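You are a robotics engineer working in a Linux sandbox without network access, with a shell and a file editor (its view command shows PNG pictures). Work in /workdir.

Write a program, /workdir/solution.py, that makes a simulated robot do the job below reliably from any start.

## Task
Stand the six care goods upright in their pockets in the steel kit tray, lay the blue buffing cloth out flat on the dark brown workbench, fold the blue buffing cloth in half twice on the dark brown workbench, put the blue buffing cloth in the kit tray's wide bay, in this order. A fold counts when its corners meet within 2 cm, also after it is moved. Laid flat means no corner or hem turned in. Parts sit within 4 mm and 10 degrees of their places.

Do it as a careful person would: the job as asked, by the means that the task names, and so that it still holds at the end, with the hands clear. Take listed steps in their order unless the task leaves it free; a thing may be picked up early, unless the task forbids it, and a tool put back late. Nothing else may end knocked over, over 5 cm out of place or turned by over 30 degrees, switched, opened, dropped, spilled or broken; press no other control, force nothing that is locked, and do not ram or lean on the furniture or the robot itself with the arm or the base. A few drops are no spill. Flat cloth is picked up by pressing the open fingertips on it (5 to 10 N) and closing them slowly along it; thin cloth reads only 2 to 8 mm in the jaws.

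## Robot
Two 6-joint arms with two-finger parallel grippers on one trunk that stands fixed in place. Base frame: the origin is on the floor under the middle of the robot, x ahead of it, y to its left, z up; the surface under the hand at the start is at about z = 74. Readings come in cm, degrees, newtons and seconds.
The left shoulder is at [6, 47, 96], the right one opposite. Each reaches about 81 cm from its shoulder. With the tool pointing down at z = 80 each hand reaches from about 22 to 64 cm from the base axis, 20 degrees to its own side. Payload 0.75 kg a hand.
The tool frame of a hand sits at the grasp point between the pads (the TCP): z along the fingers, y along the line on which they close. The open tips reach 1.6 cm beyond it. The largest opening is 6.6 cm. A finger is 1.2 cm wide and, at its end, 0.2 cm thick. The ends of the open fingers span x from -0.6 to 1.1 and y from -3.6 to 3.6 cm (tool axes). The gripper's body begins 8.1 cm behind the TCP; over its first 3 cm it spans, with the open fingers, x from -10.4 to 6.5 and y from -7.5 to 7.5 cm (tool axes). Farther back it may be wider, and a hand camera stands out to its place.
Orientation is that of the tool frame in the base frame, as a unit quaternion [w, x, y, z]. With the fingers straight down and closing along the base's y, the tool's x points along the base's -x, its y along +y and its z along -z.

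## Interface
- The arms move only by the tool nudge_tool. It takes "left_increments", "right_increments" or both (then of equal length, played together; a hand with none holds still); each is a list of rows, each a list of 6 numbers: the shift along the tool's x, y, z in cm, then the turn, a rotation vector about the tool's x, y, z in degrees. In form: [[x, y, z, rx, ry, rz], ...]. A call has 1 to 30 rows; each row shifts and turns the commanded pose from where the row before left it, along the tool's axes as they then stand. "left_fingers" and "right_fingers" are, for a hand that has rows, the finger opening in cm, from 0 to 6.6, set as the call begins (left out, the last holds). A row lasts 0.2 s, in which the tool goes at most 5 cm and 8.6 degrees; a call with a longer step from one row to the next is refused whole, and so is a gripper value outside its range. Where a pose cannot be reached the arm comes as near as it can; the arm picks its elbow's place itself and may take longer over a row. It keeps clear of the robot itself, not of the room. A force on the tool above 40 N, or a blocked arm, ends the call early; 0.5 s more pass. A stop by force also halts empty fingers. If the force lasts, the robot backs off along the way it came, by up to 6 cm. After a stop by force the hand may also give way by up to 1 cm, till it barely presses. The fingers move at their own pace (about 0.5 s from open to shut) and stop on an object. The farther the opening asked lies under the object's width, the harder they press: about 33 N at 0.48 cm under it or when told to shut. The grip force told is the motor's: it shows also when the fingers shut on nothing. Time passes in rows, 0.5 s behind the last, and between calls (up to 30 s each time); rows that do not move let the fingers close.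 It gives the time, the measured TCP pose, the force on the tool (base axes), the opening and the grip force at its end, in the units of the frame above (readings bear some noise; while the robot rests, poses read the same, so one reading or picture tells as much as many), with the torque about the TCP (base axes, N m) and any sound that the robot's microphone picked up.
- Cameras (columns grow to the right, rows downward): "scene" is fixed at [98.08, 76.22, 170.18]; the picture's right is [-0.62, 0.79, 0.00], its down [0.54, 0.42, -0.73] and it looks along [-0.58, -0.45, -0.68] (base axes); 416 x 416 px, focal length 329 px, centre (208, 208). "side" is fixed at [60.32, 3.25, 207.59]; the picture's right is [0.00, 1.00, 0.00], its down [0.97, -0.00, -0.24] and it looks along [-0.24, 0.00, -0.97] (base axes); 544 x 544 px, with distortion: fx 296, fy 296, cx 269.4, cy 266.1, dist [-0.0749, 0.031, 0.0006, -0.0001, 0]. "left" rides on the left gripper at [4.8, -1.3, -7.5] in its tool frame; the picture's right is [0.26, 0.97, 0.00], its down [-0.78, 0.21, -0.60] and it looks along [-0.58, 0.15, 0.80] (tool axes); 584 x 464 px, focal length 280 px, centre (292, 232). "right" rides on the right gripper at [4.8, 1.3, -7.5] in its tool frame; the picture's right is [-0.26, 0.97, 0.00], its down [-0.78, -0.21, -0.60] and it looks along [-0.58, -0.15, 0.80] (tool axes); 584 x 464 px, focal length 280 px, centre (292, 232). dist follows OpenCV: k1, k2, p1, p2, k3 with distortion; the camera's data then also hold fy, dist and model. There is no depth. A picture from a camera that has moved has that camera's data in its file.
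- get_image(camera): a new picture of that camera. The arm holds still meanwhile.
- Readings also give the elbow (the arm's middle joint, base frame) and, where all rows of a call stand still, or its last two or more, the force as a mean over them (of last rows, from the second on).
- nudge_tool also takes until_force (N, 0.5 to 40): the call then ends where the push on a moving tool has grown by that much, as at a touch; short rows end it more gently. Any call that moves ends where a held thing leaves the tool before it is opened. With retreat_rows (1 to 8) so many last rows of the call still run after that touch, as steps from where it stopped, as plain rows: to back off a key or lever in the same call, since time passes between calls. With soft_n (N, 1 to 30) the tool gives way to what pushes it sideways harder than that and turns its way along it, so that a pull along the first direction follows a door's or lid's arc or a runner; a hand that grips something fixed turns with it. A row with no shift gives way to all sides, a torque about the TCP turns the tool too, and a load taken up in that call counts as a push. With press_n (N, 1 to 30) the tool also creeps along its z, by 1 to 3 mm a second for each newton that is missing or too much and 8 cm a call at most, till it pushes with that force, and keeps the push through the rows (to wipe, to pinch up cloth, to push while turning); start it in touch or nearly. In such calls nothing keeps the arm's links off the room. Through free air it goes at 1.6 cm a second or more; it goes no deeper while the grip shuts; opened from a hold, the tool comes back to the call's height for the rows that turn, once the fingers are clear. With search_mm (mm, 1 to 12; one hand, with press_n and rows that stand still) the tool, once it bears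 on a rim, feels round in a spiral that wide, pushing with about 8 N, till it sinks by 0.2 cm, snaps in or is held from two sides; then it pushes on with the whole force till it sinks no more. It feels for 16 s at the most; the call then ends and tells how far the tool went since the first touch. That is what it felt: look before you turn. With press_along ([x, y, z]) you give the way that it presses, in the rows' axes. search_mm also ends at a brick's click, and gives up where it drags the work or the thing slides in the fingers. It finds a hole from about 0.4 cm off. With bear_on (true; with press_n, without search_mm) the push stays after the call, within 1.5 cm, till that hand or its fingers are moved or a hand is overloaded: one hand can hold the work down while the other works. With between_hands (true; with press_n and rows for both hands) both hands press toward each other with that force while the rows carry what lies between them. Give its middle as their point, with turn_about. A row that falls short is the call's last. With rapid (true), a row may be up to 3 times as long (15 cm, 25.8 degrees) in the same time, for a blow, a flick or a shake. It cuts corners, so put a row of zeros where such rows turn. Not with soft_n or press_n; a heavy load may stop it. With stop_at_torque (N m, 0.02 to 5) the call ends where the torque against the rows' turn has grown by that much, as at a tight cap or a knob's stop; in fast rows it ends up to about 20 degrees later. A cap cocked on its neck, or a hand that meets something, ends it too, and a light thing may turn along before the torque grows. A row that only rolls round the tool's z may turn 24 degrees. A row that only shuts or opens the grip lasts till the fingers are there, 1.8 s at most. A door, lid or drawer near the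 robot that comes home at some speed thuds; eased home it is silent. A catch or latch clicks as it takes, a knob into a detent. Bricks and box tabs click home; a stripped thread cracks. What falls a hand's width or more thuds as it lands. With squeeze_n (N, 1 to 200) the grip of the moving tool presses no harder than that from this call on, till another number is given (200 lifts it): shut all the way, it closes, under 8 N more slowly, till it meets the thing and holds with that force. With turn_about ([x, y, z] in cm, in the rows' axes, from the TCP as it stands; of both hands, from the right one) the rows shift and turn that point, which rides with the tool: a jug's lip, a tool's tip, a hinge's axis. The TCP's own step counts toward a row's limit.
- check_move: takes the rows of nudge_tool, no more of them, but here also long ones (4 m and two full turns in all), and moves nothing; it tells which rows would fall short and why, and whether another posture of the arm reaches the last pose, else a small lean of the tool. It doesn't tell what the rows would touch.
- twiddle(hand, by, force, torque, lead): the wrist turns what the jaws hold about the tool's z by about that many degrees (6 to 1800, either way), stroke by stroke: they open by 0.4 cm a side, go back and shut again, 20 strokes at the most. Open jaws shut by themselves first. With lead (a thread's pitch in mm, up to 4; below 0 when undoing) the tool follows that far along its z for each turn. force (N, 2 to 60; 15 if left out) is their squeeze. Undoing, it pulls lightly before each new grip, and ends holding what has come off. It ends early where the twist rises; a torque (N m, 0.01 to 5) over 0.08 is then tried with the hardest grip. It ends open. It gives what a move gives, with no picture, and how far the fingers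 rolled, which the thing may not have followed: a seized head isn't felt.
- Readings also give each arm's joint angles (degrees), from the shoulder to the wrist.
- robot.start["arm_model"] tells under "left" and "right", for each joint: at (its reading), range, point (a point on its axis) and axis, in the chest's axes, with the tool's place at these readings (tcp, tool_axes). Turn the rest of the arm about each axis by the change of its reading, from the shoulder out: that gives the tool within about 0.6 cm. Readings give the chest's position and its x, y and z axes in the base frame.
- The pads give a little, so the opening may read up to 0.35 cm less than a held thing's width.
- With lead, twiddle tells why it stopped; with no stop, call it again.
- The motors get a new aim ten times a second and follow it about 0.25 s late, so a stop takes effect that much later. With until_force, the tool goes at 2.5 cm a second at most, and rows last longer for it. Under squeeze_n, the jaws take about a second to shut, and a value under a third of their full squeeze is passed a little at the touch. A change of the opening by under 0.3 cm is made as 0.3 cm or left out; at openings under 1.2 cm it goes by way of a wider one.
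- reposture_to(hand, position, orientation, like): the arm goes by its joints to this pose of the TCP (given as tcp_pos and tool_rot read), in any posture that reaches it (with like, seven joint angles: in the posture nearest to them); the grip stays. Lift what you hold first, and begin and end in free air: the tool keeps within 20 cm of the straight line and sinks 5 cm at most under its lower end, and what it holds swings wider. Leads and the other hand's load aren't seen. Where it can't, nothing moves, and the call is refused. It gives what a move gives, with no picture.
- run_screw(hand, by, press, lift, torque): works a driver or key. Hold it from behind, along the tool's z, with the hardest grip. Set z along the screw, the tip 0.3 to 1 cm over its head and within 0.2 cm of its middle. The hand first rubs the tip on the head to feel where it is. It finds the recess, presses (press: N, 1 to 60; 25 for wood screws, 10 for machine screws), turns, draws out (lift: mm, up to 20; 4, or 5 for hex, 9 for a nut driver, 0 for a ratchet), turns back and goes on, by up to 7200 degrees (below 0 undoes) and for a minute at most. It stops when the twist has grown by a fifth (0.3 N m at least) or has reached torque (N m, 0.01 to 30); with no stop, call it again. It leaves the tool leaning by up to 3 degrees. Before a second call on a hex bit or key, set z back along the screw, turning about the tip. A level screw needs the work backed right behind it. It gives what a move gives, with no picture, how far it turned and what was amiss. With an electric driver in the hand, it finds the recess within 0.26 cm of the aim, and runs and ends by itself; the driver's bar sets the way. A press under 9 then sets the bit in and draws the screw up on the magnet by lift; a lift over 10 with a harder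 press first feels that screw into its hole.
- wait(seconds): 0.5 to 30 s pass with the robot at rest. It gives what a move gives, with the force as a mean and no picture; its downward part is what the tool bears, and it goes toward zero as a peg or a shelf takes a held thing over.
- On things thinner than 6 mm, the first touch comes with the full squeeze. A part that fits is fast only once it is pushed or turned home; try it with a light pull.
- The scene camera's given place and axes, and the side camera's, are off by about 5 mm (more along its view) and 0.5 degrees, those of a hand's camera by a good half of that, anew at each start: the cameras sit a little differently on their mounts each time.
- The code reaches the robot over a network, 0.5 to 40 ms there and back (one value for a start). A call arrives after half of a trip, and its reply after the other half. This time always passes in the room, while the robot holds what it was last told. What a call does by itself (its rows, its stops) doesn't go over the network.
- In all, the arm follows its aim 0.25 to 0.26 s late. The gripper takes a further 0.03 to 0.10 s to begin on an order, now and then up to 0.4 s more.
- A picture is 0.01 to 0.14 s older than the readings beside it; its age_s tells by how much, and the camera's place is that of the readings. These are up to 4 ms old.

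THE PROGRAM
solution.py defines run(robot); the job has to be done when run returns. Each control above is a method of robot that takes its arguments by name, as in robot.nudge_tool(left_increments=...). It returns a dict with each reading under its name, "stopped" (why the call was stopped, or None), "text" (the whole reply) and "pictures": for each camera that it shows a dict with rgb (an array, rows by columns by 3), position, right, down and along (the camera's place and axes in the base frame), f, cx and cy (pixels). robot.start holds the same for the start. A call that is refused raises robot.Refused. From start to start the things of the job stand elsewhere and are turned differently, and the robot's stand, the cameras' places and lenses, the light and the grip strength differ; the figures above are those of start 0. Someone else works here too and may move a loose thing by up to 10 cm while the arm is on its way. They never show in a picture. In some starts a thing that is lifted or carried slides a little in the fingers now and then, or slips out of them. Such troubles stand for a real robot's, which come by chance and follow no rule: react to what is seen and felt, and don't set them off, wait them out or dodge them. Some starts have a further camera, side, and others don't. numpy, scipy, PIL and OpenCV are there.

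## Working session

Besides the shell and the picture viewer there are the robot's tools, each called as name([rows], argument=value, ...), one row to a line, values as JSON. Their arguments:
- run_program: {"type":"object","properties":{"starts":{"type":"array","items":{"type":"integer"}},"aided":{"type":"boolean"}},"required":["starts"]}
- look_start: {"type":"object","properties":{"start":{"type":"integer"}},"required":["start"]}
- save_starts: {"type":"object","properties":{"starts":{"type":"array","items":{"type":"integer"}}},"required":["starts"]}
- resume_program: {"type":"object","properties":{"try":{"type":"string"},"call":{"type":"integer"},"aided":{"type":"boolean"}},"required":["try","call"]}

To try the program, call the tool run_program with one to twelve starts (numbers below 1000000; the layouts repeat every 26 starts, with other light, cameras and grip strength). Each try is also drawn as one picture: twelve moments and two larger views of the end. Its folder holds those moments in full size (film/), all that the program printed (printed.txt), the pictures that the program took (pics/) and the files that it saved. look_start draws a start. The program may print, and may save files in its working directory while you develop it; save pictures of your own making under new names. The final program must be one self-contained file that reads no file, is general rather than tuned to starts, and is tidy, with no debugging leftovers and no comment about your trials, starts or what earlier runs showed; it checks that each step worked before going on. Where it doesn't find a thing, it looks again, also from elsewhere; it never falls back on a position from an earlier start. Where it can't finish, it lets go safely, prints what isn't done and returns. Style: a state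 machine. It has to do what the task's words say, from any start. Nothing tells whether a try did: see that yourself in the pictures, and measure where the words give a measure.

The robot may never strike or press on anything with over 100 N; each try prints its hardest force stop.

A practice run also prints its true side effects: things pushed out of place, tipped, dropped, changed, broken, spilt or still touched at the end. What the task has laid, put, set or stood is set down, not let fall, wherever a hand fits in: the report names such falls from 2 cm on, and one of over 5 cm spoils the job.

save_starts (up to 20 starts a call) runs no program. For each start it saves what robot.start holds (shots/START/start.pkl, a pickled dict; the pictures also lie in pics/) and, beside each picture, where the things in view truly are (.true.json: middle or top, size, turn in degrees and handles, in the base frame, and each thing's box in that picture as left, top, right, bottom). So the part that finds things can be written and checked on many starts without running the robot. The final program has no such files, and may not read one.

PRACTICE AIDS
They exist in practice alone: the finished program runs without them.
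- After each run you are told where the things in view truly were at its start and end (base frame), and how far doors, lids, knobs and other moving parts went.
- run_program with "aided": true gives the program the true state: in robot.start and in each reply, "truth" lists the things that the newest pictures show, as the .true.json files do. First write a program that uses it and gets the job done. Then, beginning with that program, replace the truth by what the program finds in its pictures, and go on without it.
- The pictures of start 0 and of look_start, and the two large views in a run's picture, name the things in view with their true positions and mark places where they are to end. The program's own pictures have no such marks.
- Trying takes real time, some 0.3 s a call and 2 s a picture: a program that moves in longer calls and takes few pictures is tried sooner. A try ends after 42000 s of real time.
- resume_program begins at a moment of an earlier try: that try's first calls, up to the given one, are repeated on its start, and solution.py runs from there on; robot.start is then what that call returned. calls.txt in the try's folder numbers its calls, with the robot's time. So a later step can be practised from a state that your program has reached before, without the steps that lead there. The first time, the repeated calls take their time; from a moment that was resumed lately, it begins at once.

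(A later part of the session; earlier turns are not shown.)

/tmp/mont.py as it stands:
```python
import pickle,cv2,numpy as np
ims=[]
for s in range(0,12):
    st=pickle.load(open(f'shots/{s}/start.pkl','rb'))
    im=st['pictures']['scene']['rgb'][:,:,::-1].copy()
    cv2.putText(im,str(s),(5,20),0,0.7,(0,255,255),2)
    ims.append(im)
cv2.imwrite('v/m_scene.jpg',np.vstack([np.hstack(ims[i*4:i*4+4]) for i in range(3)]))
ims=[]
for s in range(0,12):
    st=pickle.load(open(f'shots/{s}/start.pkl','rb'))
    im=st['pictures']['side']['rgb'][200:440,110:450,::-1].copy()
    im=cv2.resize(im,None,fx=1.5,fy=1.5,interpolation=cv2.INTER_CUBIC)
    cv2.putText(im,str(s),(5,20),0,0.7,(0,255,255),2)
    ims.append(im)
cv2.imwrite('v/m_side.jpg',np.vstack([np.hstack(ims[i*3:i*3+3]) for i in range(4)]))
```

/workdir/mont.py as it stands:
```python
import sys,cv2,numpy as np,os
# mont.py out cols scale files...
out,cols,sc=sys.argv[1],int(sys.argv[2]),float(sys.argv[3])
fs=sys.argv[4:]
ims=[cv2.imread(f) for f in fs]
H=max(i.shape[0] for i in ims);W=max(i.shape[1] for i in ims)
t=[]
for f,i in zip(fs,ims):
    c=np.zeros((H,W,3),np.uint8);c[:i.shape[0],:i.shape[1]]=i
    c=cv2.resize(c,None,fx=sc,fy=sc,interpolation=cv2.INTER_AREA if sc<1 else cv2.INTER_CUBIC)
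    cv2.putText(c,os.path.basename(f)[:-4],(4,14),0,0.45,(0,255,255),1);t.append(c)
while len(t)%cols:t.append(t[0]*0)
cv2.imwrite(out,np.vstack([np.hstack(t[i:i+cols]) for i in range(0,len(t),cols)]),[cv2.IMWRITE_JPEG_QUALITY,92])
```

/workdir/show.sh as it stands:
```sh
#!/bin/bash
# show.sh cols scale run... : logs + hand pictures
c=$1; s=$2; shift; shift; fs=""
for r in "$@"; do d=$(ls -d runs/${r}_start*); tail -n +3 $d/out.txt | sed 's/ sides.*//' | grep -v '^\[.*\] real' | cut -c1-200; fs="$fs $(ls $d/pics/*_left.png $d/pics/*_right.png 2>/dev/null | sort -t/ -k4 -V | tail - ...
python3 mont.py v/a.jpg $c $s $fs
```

resume_program(try="035_start1", call=349, aided=true)

```text
start 1: the program ran to its end; ended at 612 s after 108 calls; force stops 0; side effects: ck cloth is still touched; picture: runs/038_start1/film.png
truly, at the start (base frame, cm): steel kit tray middle [37.1, 32.0, 75.4], turned -91.0 degrees; polish bottle middle [59.5, 35.2, 78.4], turned -171.0 degrees; wax jar middle [62.9, 8.6, 76.0], turned -174.0 degrees; buffing bar middle [72.6, 32.4, 77.1], turned -46.0 degrees; buffing bar middle [60.2, 19.6, 77.1], turned 83.0 degrees; scouring block middle [75.7, 38.5, 76.3], turned 22.0 degrees; hand brush middle [60.2, 27.6, 76.5], turned -128.0 degrees; blue buffing cloth middle [47.2, -7.3, 76.7], its own corners [[48.4, -13.6, 74.2], [57.3, -13.3, 74.1], [50.3, -12.5, 79.3], [38.9, 1.7, 74.1]], 17% lying open; dark brown workbench top [60.0, -30.5, 74.0], turned -90.0 degrees; kit tray's wide bay top [37.0, 28.5, 74.4], turned -91.0 degrees
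truly, at the end (base frame, cm): steel kit tray middle [37.2, 31.9, 75.4], turned -92.0 degrees; polish bottle middle [28.0, 41.8, 78.8], turned -169.0 degrees; wax jar middle [33.4, 41.6, 76.4], turned -125.0 degrees; buffing bar middle [38.8, 43.3, 77.5], turned -92.0 degrees; buffing bar middle [38.7, 39.5, 77.5], turned 89.0 degrees; scouring block middle [42.9, 41.4, 76.7], turned 88.0 degrees; hand brush middle [47.3, 41.2, 76.9], turned -92.0 degrees; blue buffing cloth middle [45.7, -5.3, 74.4], its own corners [[61.2, -4.1, 74.3], [41.0, 9.8, 74.4], [40.7, 9.4, 74.6], [60.6, -3.6, 74.3]], 44% lying open; dark brown workbench top [60.0, -30.5, 74.0], turned -90.0 degrees; kit tray's wide bay top [37.1, 28.4, 74.4], turned -92.0 degrees; sleeve nut middle [72.8, -32.5, 76.3], turned 36.0 degrees; sleeve nut middle [88.9, 2.6, 82.7], turned -90.0 degrees; sleeve nut middle [74.6, -31.7, 76.4], turned -83.0 degrees; washer middle [70.8, -34.7, 76.0], turned -90.0 degrees; sleeve nut middle [76.8, -30.6, 76.3], turned -16.0 degrees; wide washer middle [75.7, -33.0, 76.0], turned 131.0 degrees
EXC
```

```bash
cd /workdir && N=14 ./show.sh 4 0.6 038 | head -30
```

```text
[351 476s] VARIANT t=[dict(look=1),dict(look=1,roll=12,F=5),dict(roll=3),dict(roll=7,depth=1.2),dict(roll=12,depth=1.2,o=4.5),dict(roll=20,F=4),dict(roll=7,F=4),dict(roll=7,F=10)]
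[370 502s] TRIAL {'look': 1} 0.5 lean 17.0 out 0.7 [(0.8, -0.15, 2), (0.8, -0.15, 0), (0.8, -0.15, 0), (0.8, -0.15, 0), ('shut', 2.3, -2.7, 0.29, 9.8), (0.28, 9.2)] 0.27 9.4
[391 526s] TRIAL {'look': 1, 'roll': 12, 'F': 5} 0.5 lean 11.0 out 0.3 [(1.3, -0.1, 1), (1.2, -0.1, 0), (1.1, -0.12, 0), (1.0, -0.13, 0), ('shut', 4.0, -2.7, 0.0, 13.8), (0.0, 13.7)] 0.0 13.9
[406 547s] TRIAL {'roll': 3} 0.5 lean 10.0 out 0.3 [(1.0, -0.04, 2), (1.0, -0.02, 2), (0.9, 0.01, 1), (0.9, 0.01, 1), ('shut', 2.2, -2.6, 0.0, 0.8), (0.0, 0.6)] 0.0 0.4
[420 564s] TRIAL {'roll': 7, 'depth': 1.2} 0.5 lean 16.0 out 0.3 [(1.6, -0.18, 4), (1.2, -0.12, 2), (1.2, -0.12, 2), (1.2, -0.12, 1), ('shut', 2.3, -2.6, 0.0, 6.6), (0.0, 6.5)] 0.0 6.8
[432 578s] TRIAL {'roll': 12, 'depth': 1.2, 'o': 4.5} 0.5 lean 12.0 out 0.3 [(1.8, -0.17, 4), (2.3, -0.18, 3), ('shut', 2.7, -2.7, 0.48, 6.4), (0.46, 5.5)] 0.24 33.3
[444 593s] TRIAL {'roll': 20, 'F': 4} 0.5 lean 6.0 out 0.1 [(3.2, -0.09, 3), ('shut', 2.3, 1.0, 0.85, 4.5), (0.85, 5.4)] 0.83 4.1
[457 612s] Traceback (most recent call last):
  File "solution.py", line 2143, in run
    try: main(robot)
         ~~~~^^^^^^^
  File "solution.py", line 2253, in main
    job,state=revive(); experiment(job)
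                        ~~~~~~~~~~^^^^^
  File "solution.py", line 2419, in experiment
    b.move(L,[h.tool(0).shifted(6*UP-1*u)],1.5,free=False)
    ~~~~~~^^^^^^^^^^^^^^^^^^^^^^^^^^^^^^^^^^^^^^^^^^^^^^^^
  File "solution.py", line 635, in move
    raise Trouble("the %s hand cannot go there" % arm.side)
<run_path>.Trouble: the left hand cannot go there
```

View /workdir/v/a.jpg

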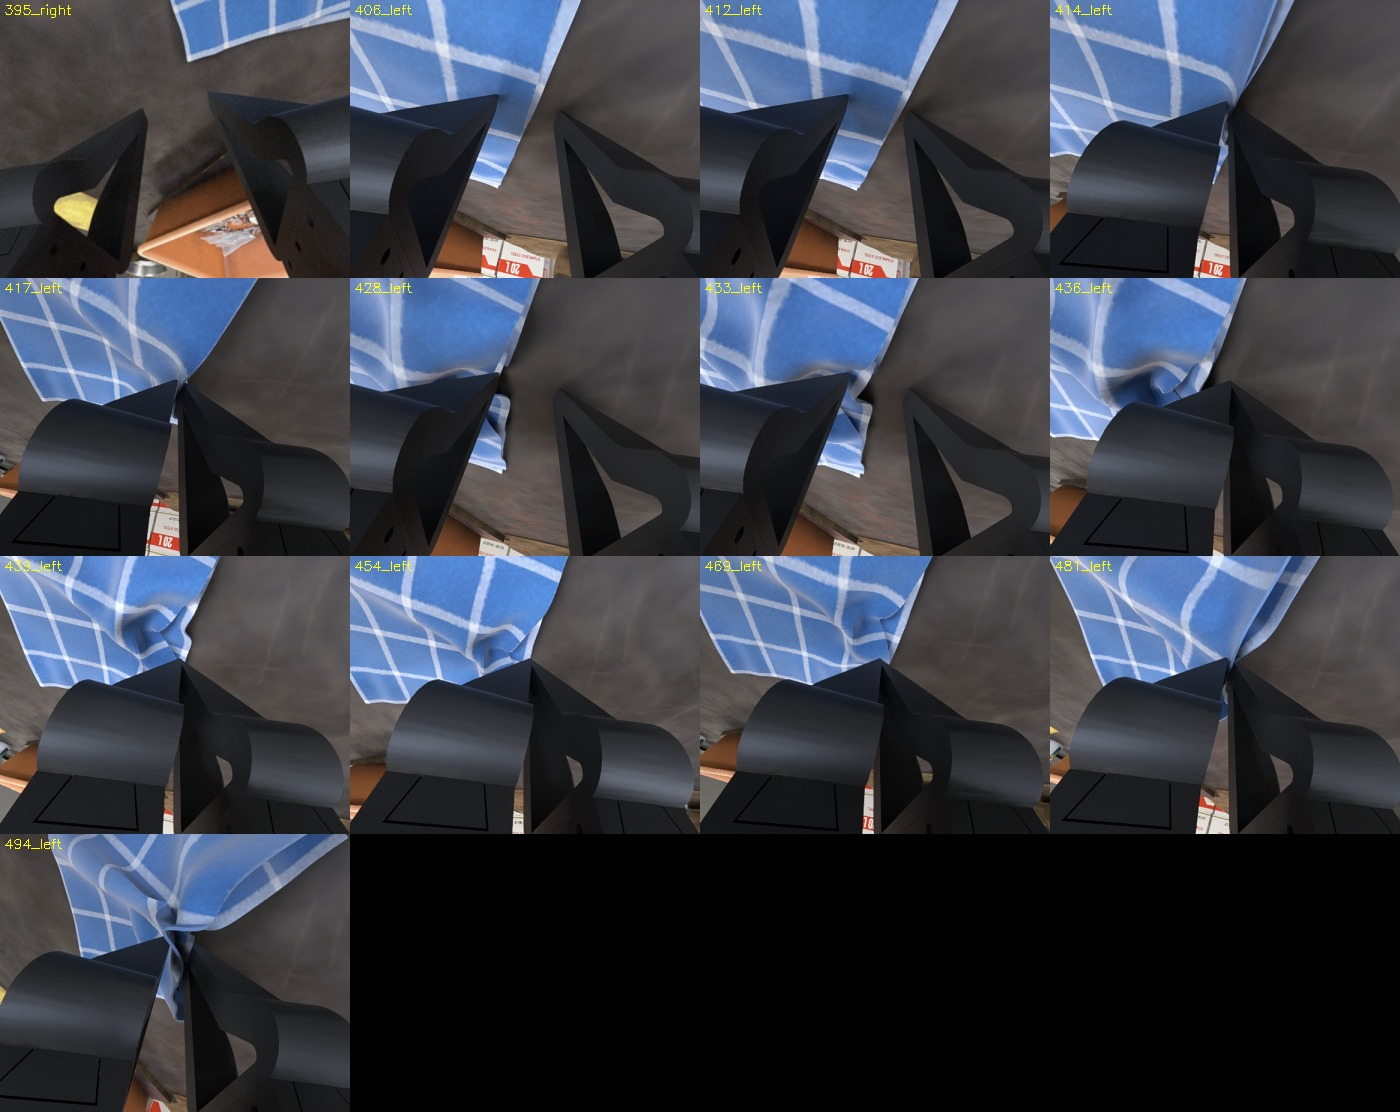

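```bash
cd /workdir; wc -l src/*.py exp/*.py
```

```text
   181 src/a_base.py
   192 src/b_cam.py
   367 src/c_arm.py
   289 src/d_tray.py
    36 src/dev.py
    86 src/dev2.py
   224 src/e_goods.py
   315 src/f_plan.py
   111 src/g_hold.py
   382 src/h_job.py
    19 exp/c1.py
    10 exp/c2.py
    25 exp/c3.py
    50 exp/c4.py
    24 exp/c5.py
    84 exp/c6.py
    60 exp/c7.py
    38 exp/c8.py
   178 exp/cx.py
    31 exp/e2.py
    29 exp/e3.py
    34 exp/e4.py
    22 exp/e5.py
    49 exp/e6.py
     1 exp/g1.py
    20 exp/k1.py
  2857 total
```

```bash
cd /workdir; cat src/a_base.py src/b_cam.py
```

```text
import collections
import copy
import functools
import itertools

import cv2
import numpy as np
from scipy import ndimage, optimize, spatial
from scipy.spatial.transform import Rotation

UP = np.array([0.0, 0.0, 1.0])
BENCH = 74.0
TIP = 1.6
OPEN = 6.6


# ---------------------------------------------------------------- geometry

def vec(*values):
    return np.array(values, float)


def unit(v):
    v = np.asarray(v, float)
    return v / max(np.linalg.norm(v), 1e-9)


def norm(v):
    return float(np.linalg.norm(v))


def wrap(angle, period=360.0):
    return (angle + period / 2) % period - period / 2


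def heading(v):
    return float(np.degrees(np.arctan2(v[1], v[0])))


def direction(angle):
    return vec(np.cos(np.radians(angle)), np.sin(np.radians(angle)), 0.0)


def turn(rotvec):
    """Rotation matrix of a rotation vector in degrees."""
    return cv2.Rodrigues(np.radians(np.asarray(rotvec, float)).reshape(3, 1))[0]


def turn_of(matrix):
    """Rotation vector in degrees of a rotation matrix."""
    return Rotation.from_matrix(matrix).as_rotvec(degrees=True)


def about_z(angle):
    return turn([0.0, 0.0, angle])


def from_quaternion(q):
    return Rotation.from_quat([q[1], q[2], q[3], q[0]]).as_matrix()


def to_quaternion(matrix):
    x, y, z, w = Rotation.from_matrix(matrix).as_quat()
    return [float(w), float(x), float(y), float(z)]


def pointing_down(yaw, lean=0.0, lean_to=None):
    """Tool axes with the camera facing `yaw`, the fingers leaning by `lean` toward heading `lean_to`."""
    toward = direction(yaw if lean_to is None else lean_to)
    return turn(lean * np.cross(toward, UP)) @ about_z(yaw) @ np.diag([-1.0, 1.0, -1.0])


class Pose:
    """A rigid frame: position p and axes R (columns)."""

    def __init__(self, p, R):
        self.p = np.array(p, float)
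        self.R = np.array(R, float)

    def __matmul__(self, other):
        return Pose(self.p + self.R @ other.p, self.R @ other.R)

    def inverse(self):
        return Pose(-self.R.T @ self.p, self.R.T)

    def apply(self, points):
        return np.asarray(points, float) @ self.R.T + self.p

    def local(self, points):
        return (np.asarray(points, float) - self.p) @ self.R

    def shifted(self, shift):
        return Pose(self.p + shift, self.R)

    def moved(self, twist):
        """Shifted by twist[:3] and turned about its origin by twist[3:], in the base's axes."""
        return Pose(self.p + twist[:3], turn(twist[3:]) @ self.R)

    def twist_to(self, other):
        return np.concatenate([other.p - self.p, turn_of(other.R @ self.R.T)])

    def toward(self, other, share):
        return self.moved(share * self.twist_to(other))


class Kinematics:
    """One arm's six joints, from the model that the robot gives."""

    def __init__(self, model, chest):
        used = [i for i, axis in enumerate(model["axis"]) if norm(axis) > 0.5]
        self.used = used
        self.at = np.array(model["at"])[used]
        self.limits = np.array(model["range"])[used]
        self.points = chest.apply(np.array(model["point"])[used])
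        self.axes = np.array([unit(chest.R @ model["axis"][i]) for i in used])
        tool_axes = Rotation.from_matrix(np.array(model["tool_axes"]).T).as_matrix()
        self.tool = chest @ Pose(model["tcp"], tool_axes)
        self.shoulder = self.points[1]
        wrist = self.points[4] + self.axes[4] * ((self.points[5] - self.points[4]) @ self.axes[4])
        self.wrist = self.tool.local(wrist)
        self.upper, self.fore = self.points[2] - self.shoulder, wrist - self.points[2]

    def chain(self, q):
        """The tool's pose and each joint's point and axis at joint angles q."""
        R, p = np.eye(3), np.zeros(3)
        points, axes = np.empty((6, 3)), np.empty((6, 3))
        for i in range(6):
            points[i], axes[i] = R @ self.points[i] + p, R @ self.axes[i]
            step = turn(axes[i] * (q[i] - self.at[i]))
            R, p = step @ R, step @ (p - points[i]) + points[i]
        return Pose(p, R) @ self.tool, points, axes

    def forward(self, q):
        return self.chain(q)[0]

    def jacobian(self, q):
        """The tool's pose, and its shift (cm) and turn (degrees) for a degree of each joint."""
        tool, points, axes = self.chain(q)
        return tool, np.vstack([np.radians(np.cross(axes, tool.p - points)).T, axes.T])

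    def inverse(self, pose, seed):
        """Joint angles near `seed` that reach `pose`, or None."""
        q = np.array(seed, float)
        for _ in range(40):
            tool, jacobian = self.jacobian(q)
            miss = tool.twist_to(pose)
            if np.abs(miss).max() < 0.002:
                return q
            step = np.linalg.solve(jacobian.T @ jacobian + 1e-5 * np.eye(6), jacobian.T @ miss)
            q += step * min(1.0, 25.0 / np.abs(step).max())
        return None

    def posture(self, wrists):
        """The first three joints' angles, with the elbow up, for places of the wrist."""
        reach = wrists - self.shoulder
        upper, fore, length = norm(self.upper), norm(self.fore), np.linalg.norm(reach, axis=-1)
        climb = lambda v: np.degrees(np.arctan2(v[2], v[:2] @ unit(self.fore[:2])))
        angle = lambda cosine: np.degrees(np.arccos(np.clip(cosine, -1, 1)))
        swing = wrap(np.degrees(np.arctan2(reach[..., 1], reach[..., 0])) - heading(self.fore))
        rise = 90 - angle(reach[..., 2] / length)
        at_shoulder = angle((upper ** 2 + length ** 2 - fore ** 2) / (2 * upper * length))
        bend = angle((length ** 2 - upper ** 2 - fore ** 2) / (2 * upper * fore))
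        return self.at[:3] + np.stack([swing * np.sign(self.axes[0][2]), climb(self.upper) - rise - at_shoulder,
                                       bend - climb(self.upper) + climb(self.fore)], -1)

    def solve(self, pose, seed):
        """Joint angles for `pose` with the elbow up and the wrist bent down, the roll nearest to the seed's."""
        reach = pose.apply(self.wrist) - self.shoulder
        if not 12 < norm(reach) < norm(self.upper) + norm(self.fore) - 0.05:
            return None
        q = np.append(self.posture(pose.apply(self.wrist)), self.at[3:])
        q[3] = 0.0
        _, _, axes = self.chain(q)
        forward = axes[3] * np.sign(axes[3] @ reach)
        under = np.cross(axes[2], forward)
        fingers = pose.R[:, 2]
        q[3] = np.degrees(np.arctan2(fingers @ np.cross(axes[3], under), fingers @ under))
        q[4] = np.degrees(np.arccos(np.clip(fingers @ forward, -1, 1)))
        tool, _, axes = self.chain(q)
        q[5] = seed[5] + wrap(q[5] + turn_of(pose.R @ tool.R.T) @ axes[5] - seed[5])
        return self.inverse(pose, q)


# ---------------------------------------------------------------- pictures

# Ranges of log(red / green), log(blue / green) and log brightness, each relative to the bench.
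COLOURS = {"bench": ((-0.09, 0.09), (-0.09, 0.08), (-0.7, 0.55)),
           "red": ((0.55, 9), (-0.4, 0.3), (-9, 9)),
           "yellow": ((0.0, 0.45), (-9, -0.6), (-9, 9)),
           "green": ((-9, -0.27), (-0.8, -0.12), (-9, 9)),
           "pink": ((0.18, 0.55), (0.06, 0.4), (-9, 9)),
           "orange": ((0.31, 0.62), (-0.7, -0.22), (-9, 9)),
           "wood": ((0.08, 0.34), (-0.62, -0.22), (-9, 9)),
           "cream": ((-0.11, 0.1), (-0.32, -0.07), (0.3, 9)),
           "white": ((-0.18, 0.1), (-0.07, 0.16), (0.15, 9)),
           "blue": ((-9, -0.15), (0.14, 9), (-9, 9))}


class View:
    """A picture with its camera's pose (x right, y down, z along) and lens."""

    def __init__(self, picture):
        self.rgb = np.ascontiguousarray(picture["rgb"][:, :, :3], np.uint8)
        axes = np.column_stack([picture["right"], picture["down"], picture["along"]])
        self.pose = Pose(picture["position"], Rotation.from_matrix(axes).as_matrix())
        self.focal = vec(picture["f"], picture.get("fy", picture["f"]))
        self.centre = vec(picture["cx"], picture["cy"]) - 0.5
        self.dist = np.array(picture["dist"], float) if "dist" in picture else None
        self.size = vec(self.rgb.shape[1], self.rgb.shape[0])
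        self.hidden = np.zeros(self.rgb.shape[:2], np.uint8)
        self.smooth = cv2.GaussianBlur(self.rgb.astype(np.float32), (0, 0), 0.7) + 8
        self.shade = np.log(self.smooth.mean(2))
        red, green, blue = cv2.split(np.log(self.smooth))
        self.tint = np.dstack([red - green, blue - green, self.shade])
        clipped = 0.3 * np.clip((self.smooth - 245) / 12, 0, 1) * (self.smooth.min(2, keepdims=True) < 220)
        self.tint_bounds = [self.tint - np.dstack([clipped[..., 1], clipped[..., 1], 0 * self.shade]),
                            self.tint + np.dstack([clipped[..., 0], clipped[..., 2], 0 * self.shade])]
        self.bench_tint = vec(0.06, -0.02, 4.15)
        self.likenesses = {}
        self.blockers = []

    def likeness(self, colour):
        """How much each pixel looks like a colour, from 0 to 1."""
        if colour not in self.likenesses:
            low, high = (np.array(COLOURS[colour]).T + self.bench_tint).astype(np.float32)
            least, most = self.tint_bounds
            inside = np.minimum(most - low, high - least) / np.float32((0.08, 0.08, 0.3))
            self.likenesses[colour] = np.clip(inside.min(2) + 0.5, 0, 1)
        return self.likenesses[colour]

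    def measure_bench(self):
        """The bench's tint in this picture, or None if little of it shows."""
        pixels = self.project(Chart((30, -25), (58, 25), 1.0).points(BENCH))
        tints = sample(self.tint, pixels)[self.shows(pixels)]
        tints = tints[(np.abs(tints - vec(0.06, -0.02, 4.15)) < (0.17, 0.17, 0.7)).all(1)]
        return np.median(tints, axis=0) if len(tints) > 200 else None

    def pixels(self, local):
        """Pixels of points given in the camera's frame."""
        flat = local[..., :2] / np.maximum(local[..., 2:], 0.2)
        if self.dist is not None:
            k1, k2, p1, p2, k3 = self.dist
            flat = np.clip(flat, -1.5, 1.5)
            x, y = flat[..., 0], flat[..., 1]
            r2 = x * x + y * y
            gain = 1 + r2 * (k1 + r2 * (k2 + r2 * k3))
            flat = np.stack([x * gain + 2 * p1 * x * y + p2 * (r2 + 2 * x * x),
                             y * gain + 2 * p2 * x * y + p1 * (r2 + 2 * y * y)], -1)
        return np.clip(flat * self.focal + self.centre, -2e4, 2e4)

    def project(self, points):
        return self.pixels(self.pose.local(points))

    def rays(self, pixels):
        flat = (np.asarray(pixels, float).reshape(-1, 2) - self.centre) / self.focal
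        if self.dist is not None:
            flat = cv2.undistortPoints(flat[:, None], np.eye(3), self.dist)[:, 0]
        return np.column_stack([flat, np.ones(len(flat))]) @ self.pose.R.T

    def on_level(self, pixels, z):
        """Where the pixels' rays meet the level plane at height z."""
        rays = self.rays(pixels)
        return self.pose.p + rays * ((z - self.pose.p[2]) / np.minimum(rays[:, 2], -1e-3))[:, None]

    def frames(self, pixels, margin=2):
        return ((pixels >= margin) & (pixels <= self.size - 1 - margin)).all(-1)

    def shows(self, pixels, margin=2):
        """Which pixels lie in the picture and behind nothing that is known to be in the way."""
        index = np.clip(np.round(pixels), 0, self.size - 1).astype(int)
        return self.frames(pixels, margin) & (self.hidden[index[..., 1], index[..., 0]] == 0)

    def outline(self, points, grow=0):
        """Mask of the convex hull of the points."""
        mask = np.zeros(self.rgb.shape[:2], np.uint8)
        local = self.pose.local(points)
        if (local[:, 2] > 0.2).any():
            hull = cv2.convexHull(np.round(self.pixels(local)).astype(np.int32))
            cv2.fillConvexPoly(mask, hull, 1)
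            if grow:
                cv2.polylines(mask, [hull], True, 1, 2 * grow)
        return mask

    def hide(self, points, grow=3):
        """Note a convex body that stands in the way."""
        self.hidden = self.hidden | self.outline(points, grow)
        self.blockers = self.blockers + [spatial.ConvexHull(points).equations]

    def covered(self, points):
        """Which points lie behind one of the bodies that are known to be in the way."""
        covered = np.zeros(len(points), bool)
        for faces in self.blockers:
            outside = faces[:, :3] @ self.pose.p + faces[:, 3]
            rate = (points - self.pose.p) @ faces[:, :3].T + 1e-9
            enters = np.where(rate < 0, -outside / rate, 0).max(1)
            covered |= enters < np.where(rate > 0, -outside / rate, 1).min(1).clip(None, 1)
        return covered

    def normals(self, points, tangents, outward):
        """Pixels of edge points, and the edges' unit normals in the picture on the side of `outward`."""
        pixels = self.project(points)
        along = self.project(points + 0.05 * tangents) - pixels
        normals = np.column_stack([-along[:, 1], along[:, 0]])
        side = ((self.project(points + 0.05 * outward) - pixels) * normals).sum(1)
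        return pixels, normals * (np.sign(side) / (np.linalg.norm(normals, axis=1) + 1e-9))[:, None]


class Chart:
    """A level raster in some frame: columns along its x, rows along its y."""

    def __init__(self, low, high, cell, frame=None):
        self.low, self.cell = np.array(low, float), cell
        self.frame = frame or Pose(np.zeros(3), np.eye(3))
        self.xy = np.stack(np.meshgrid(np.arange(low[0], high[0], cell), np.arange(low[1], high[1], cell)), -1)
        self.shape = self.xy.shape[:2]

    def points(self, z):
        return self.frame.apply(np.dstack([self.xy, np.full(self.shape, z)]))

    def cells(self, points):
        return (np.asarray(points, float)[..., :2] - self.low) / self.cell

    def places(self, cells):
        return self.low + np.asarray(cells, float) * self.cell

    def polygon(self, points):
        mask = np.zeros(self.shape, np.uint8)
        return cv2.fillPoly(mask, [np.round(self.cells(points) * 16).astype(np.int32)], 1, shift=4)


def sample(image, pixels):
    """Values of an image at an array of pixels, interpolated."""
    pixels = np.asarray(pixels, np.float32)
    grid = pixels.reshape(-1, pixels.shape[-2], 2)
    values = cv2.remap(image, grid, None, cv2.INTER_LINEAR, borderMode=cv2.BORDER_CONSTANT)
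    return values.reshape(pixels.shape[:-1] + image.shape[2:])


def profiles(image, pixels, normals, reach):
    """Values across edges at half-pixel steps, averaged a little along them."""
    steps = np.arange(-reach, reach + 0.01, 0.5)
    across = pixels[:, None] + steps[None, :, None] * normals[:, None]
    along = normals[:, None, ::-1] * vec(1, -1)
    return steps, sum(sample(image, across + k * along) for k in (-1, 0, 1)) / 3


def peaks(steps, strength, least, ample, weights=None):
    """For each row, the offset of its clearest peak near the middle, and whether it has one."""
    inner = strength[:, 1:-1]
    is_peak = (inner >= strength[:, :-2]) & (inner > strength[:, 2:]) & (inner > least)
    score = np.where(is_peak, np.minimum(inner, ample) * np.exp(-0.5 * (steps[1:-1] / steps[-1]) ** 2), 0)
    around = np.clip(score.argmax(1)[:, None] + 1 + np.arange(-3, 4), 0, len(steps) - 1)
    share = np.take_along_axis(np.maximum(strength if weights is None else weights, 0), around, 1) ** 2
    return (share * steps[around]).sum(1) / (share.sum(1) + 1e-12), score.max(1) > 0


def robust_fit(misses, start, sureness, rounds=4):
    """Minimise misses(x), scaled to unit noise, under a prior of zero mean and information `sureness`.

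    Returns x, the misses at x and the information that they carry."""
    x = np.array(start, float)
    for _ in range(rounds):
        miss = misses(x)
        slope = np.column_stack([(misses(x + step) - miss) / 0.01 for step in 0.01 * np.eye(len(x))])
        weighted = slope.T / (1 + miss ** 2)
        information = weighted @ slope
        x -= np.linalg.solve(information + sureness, weighted @ miss + sureness @ x)
    return x, misses(x), information


def spread(*deviations):
    """Information matrix of independent errors."""
    return np.diag(1.0 / np.array(deviations, float) ** 2)
```

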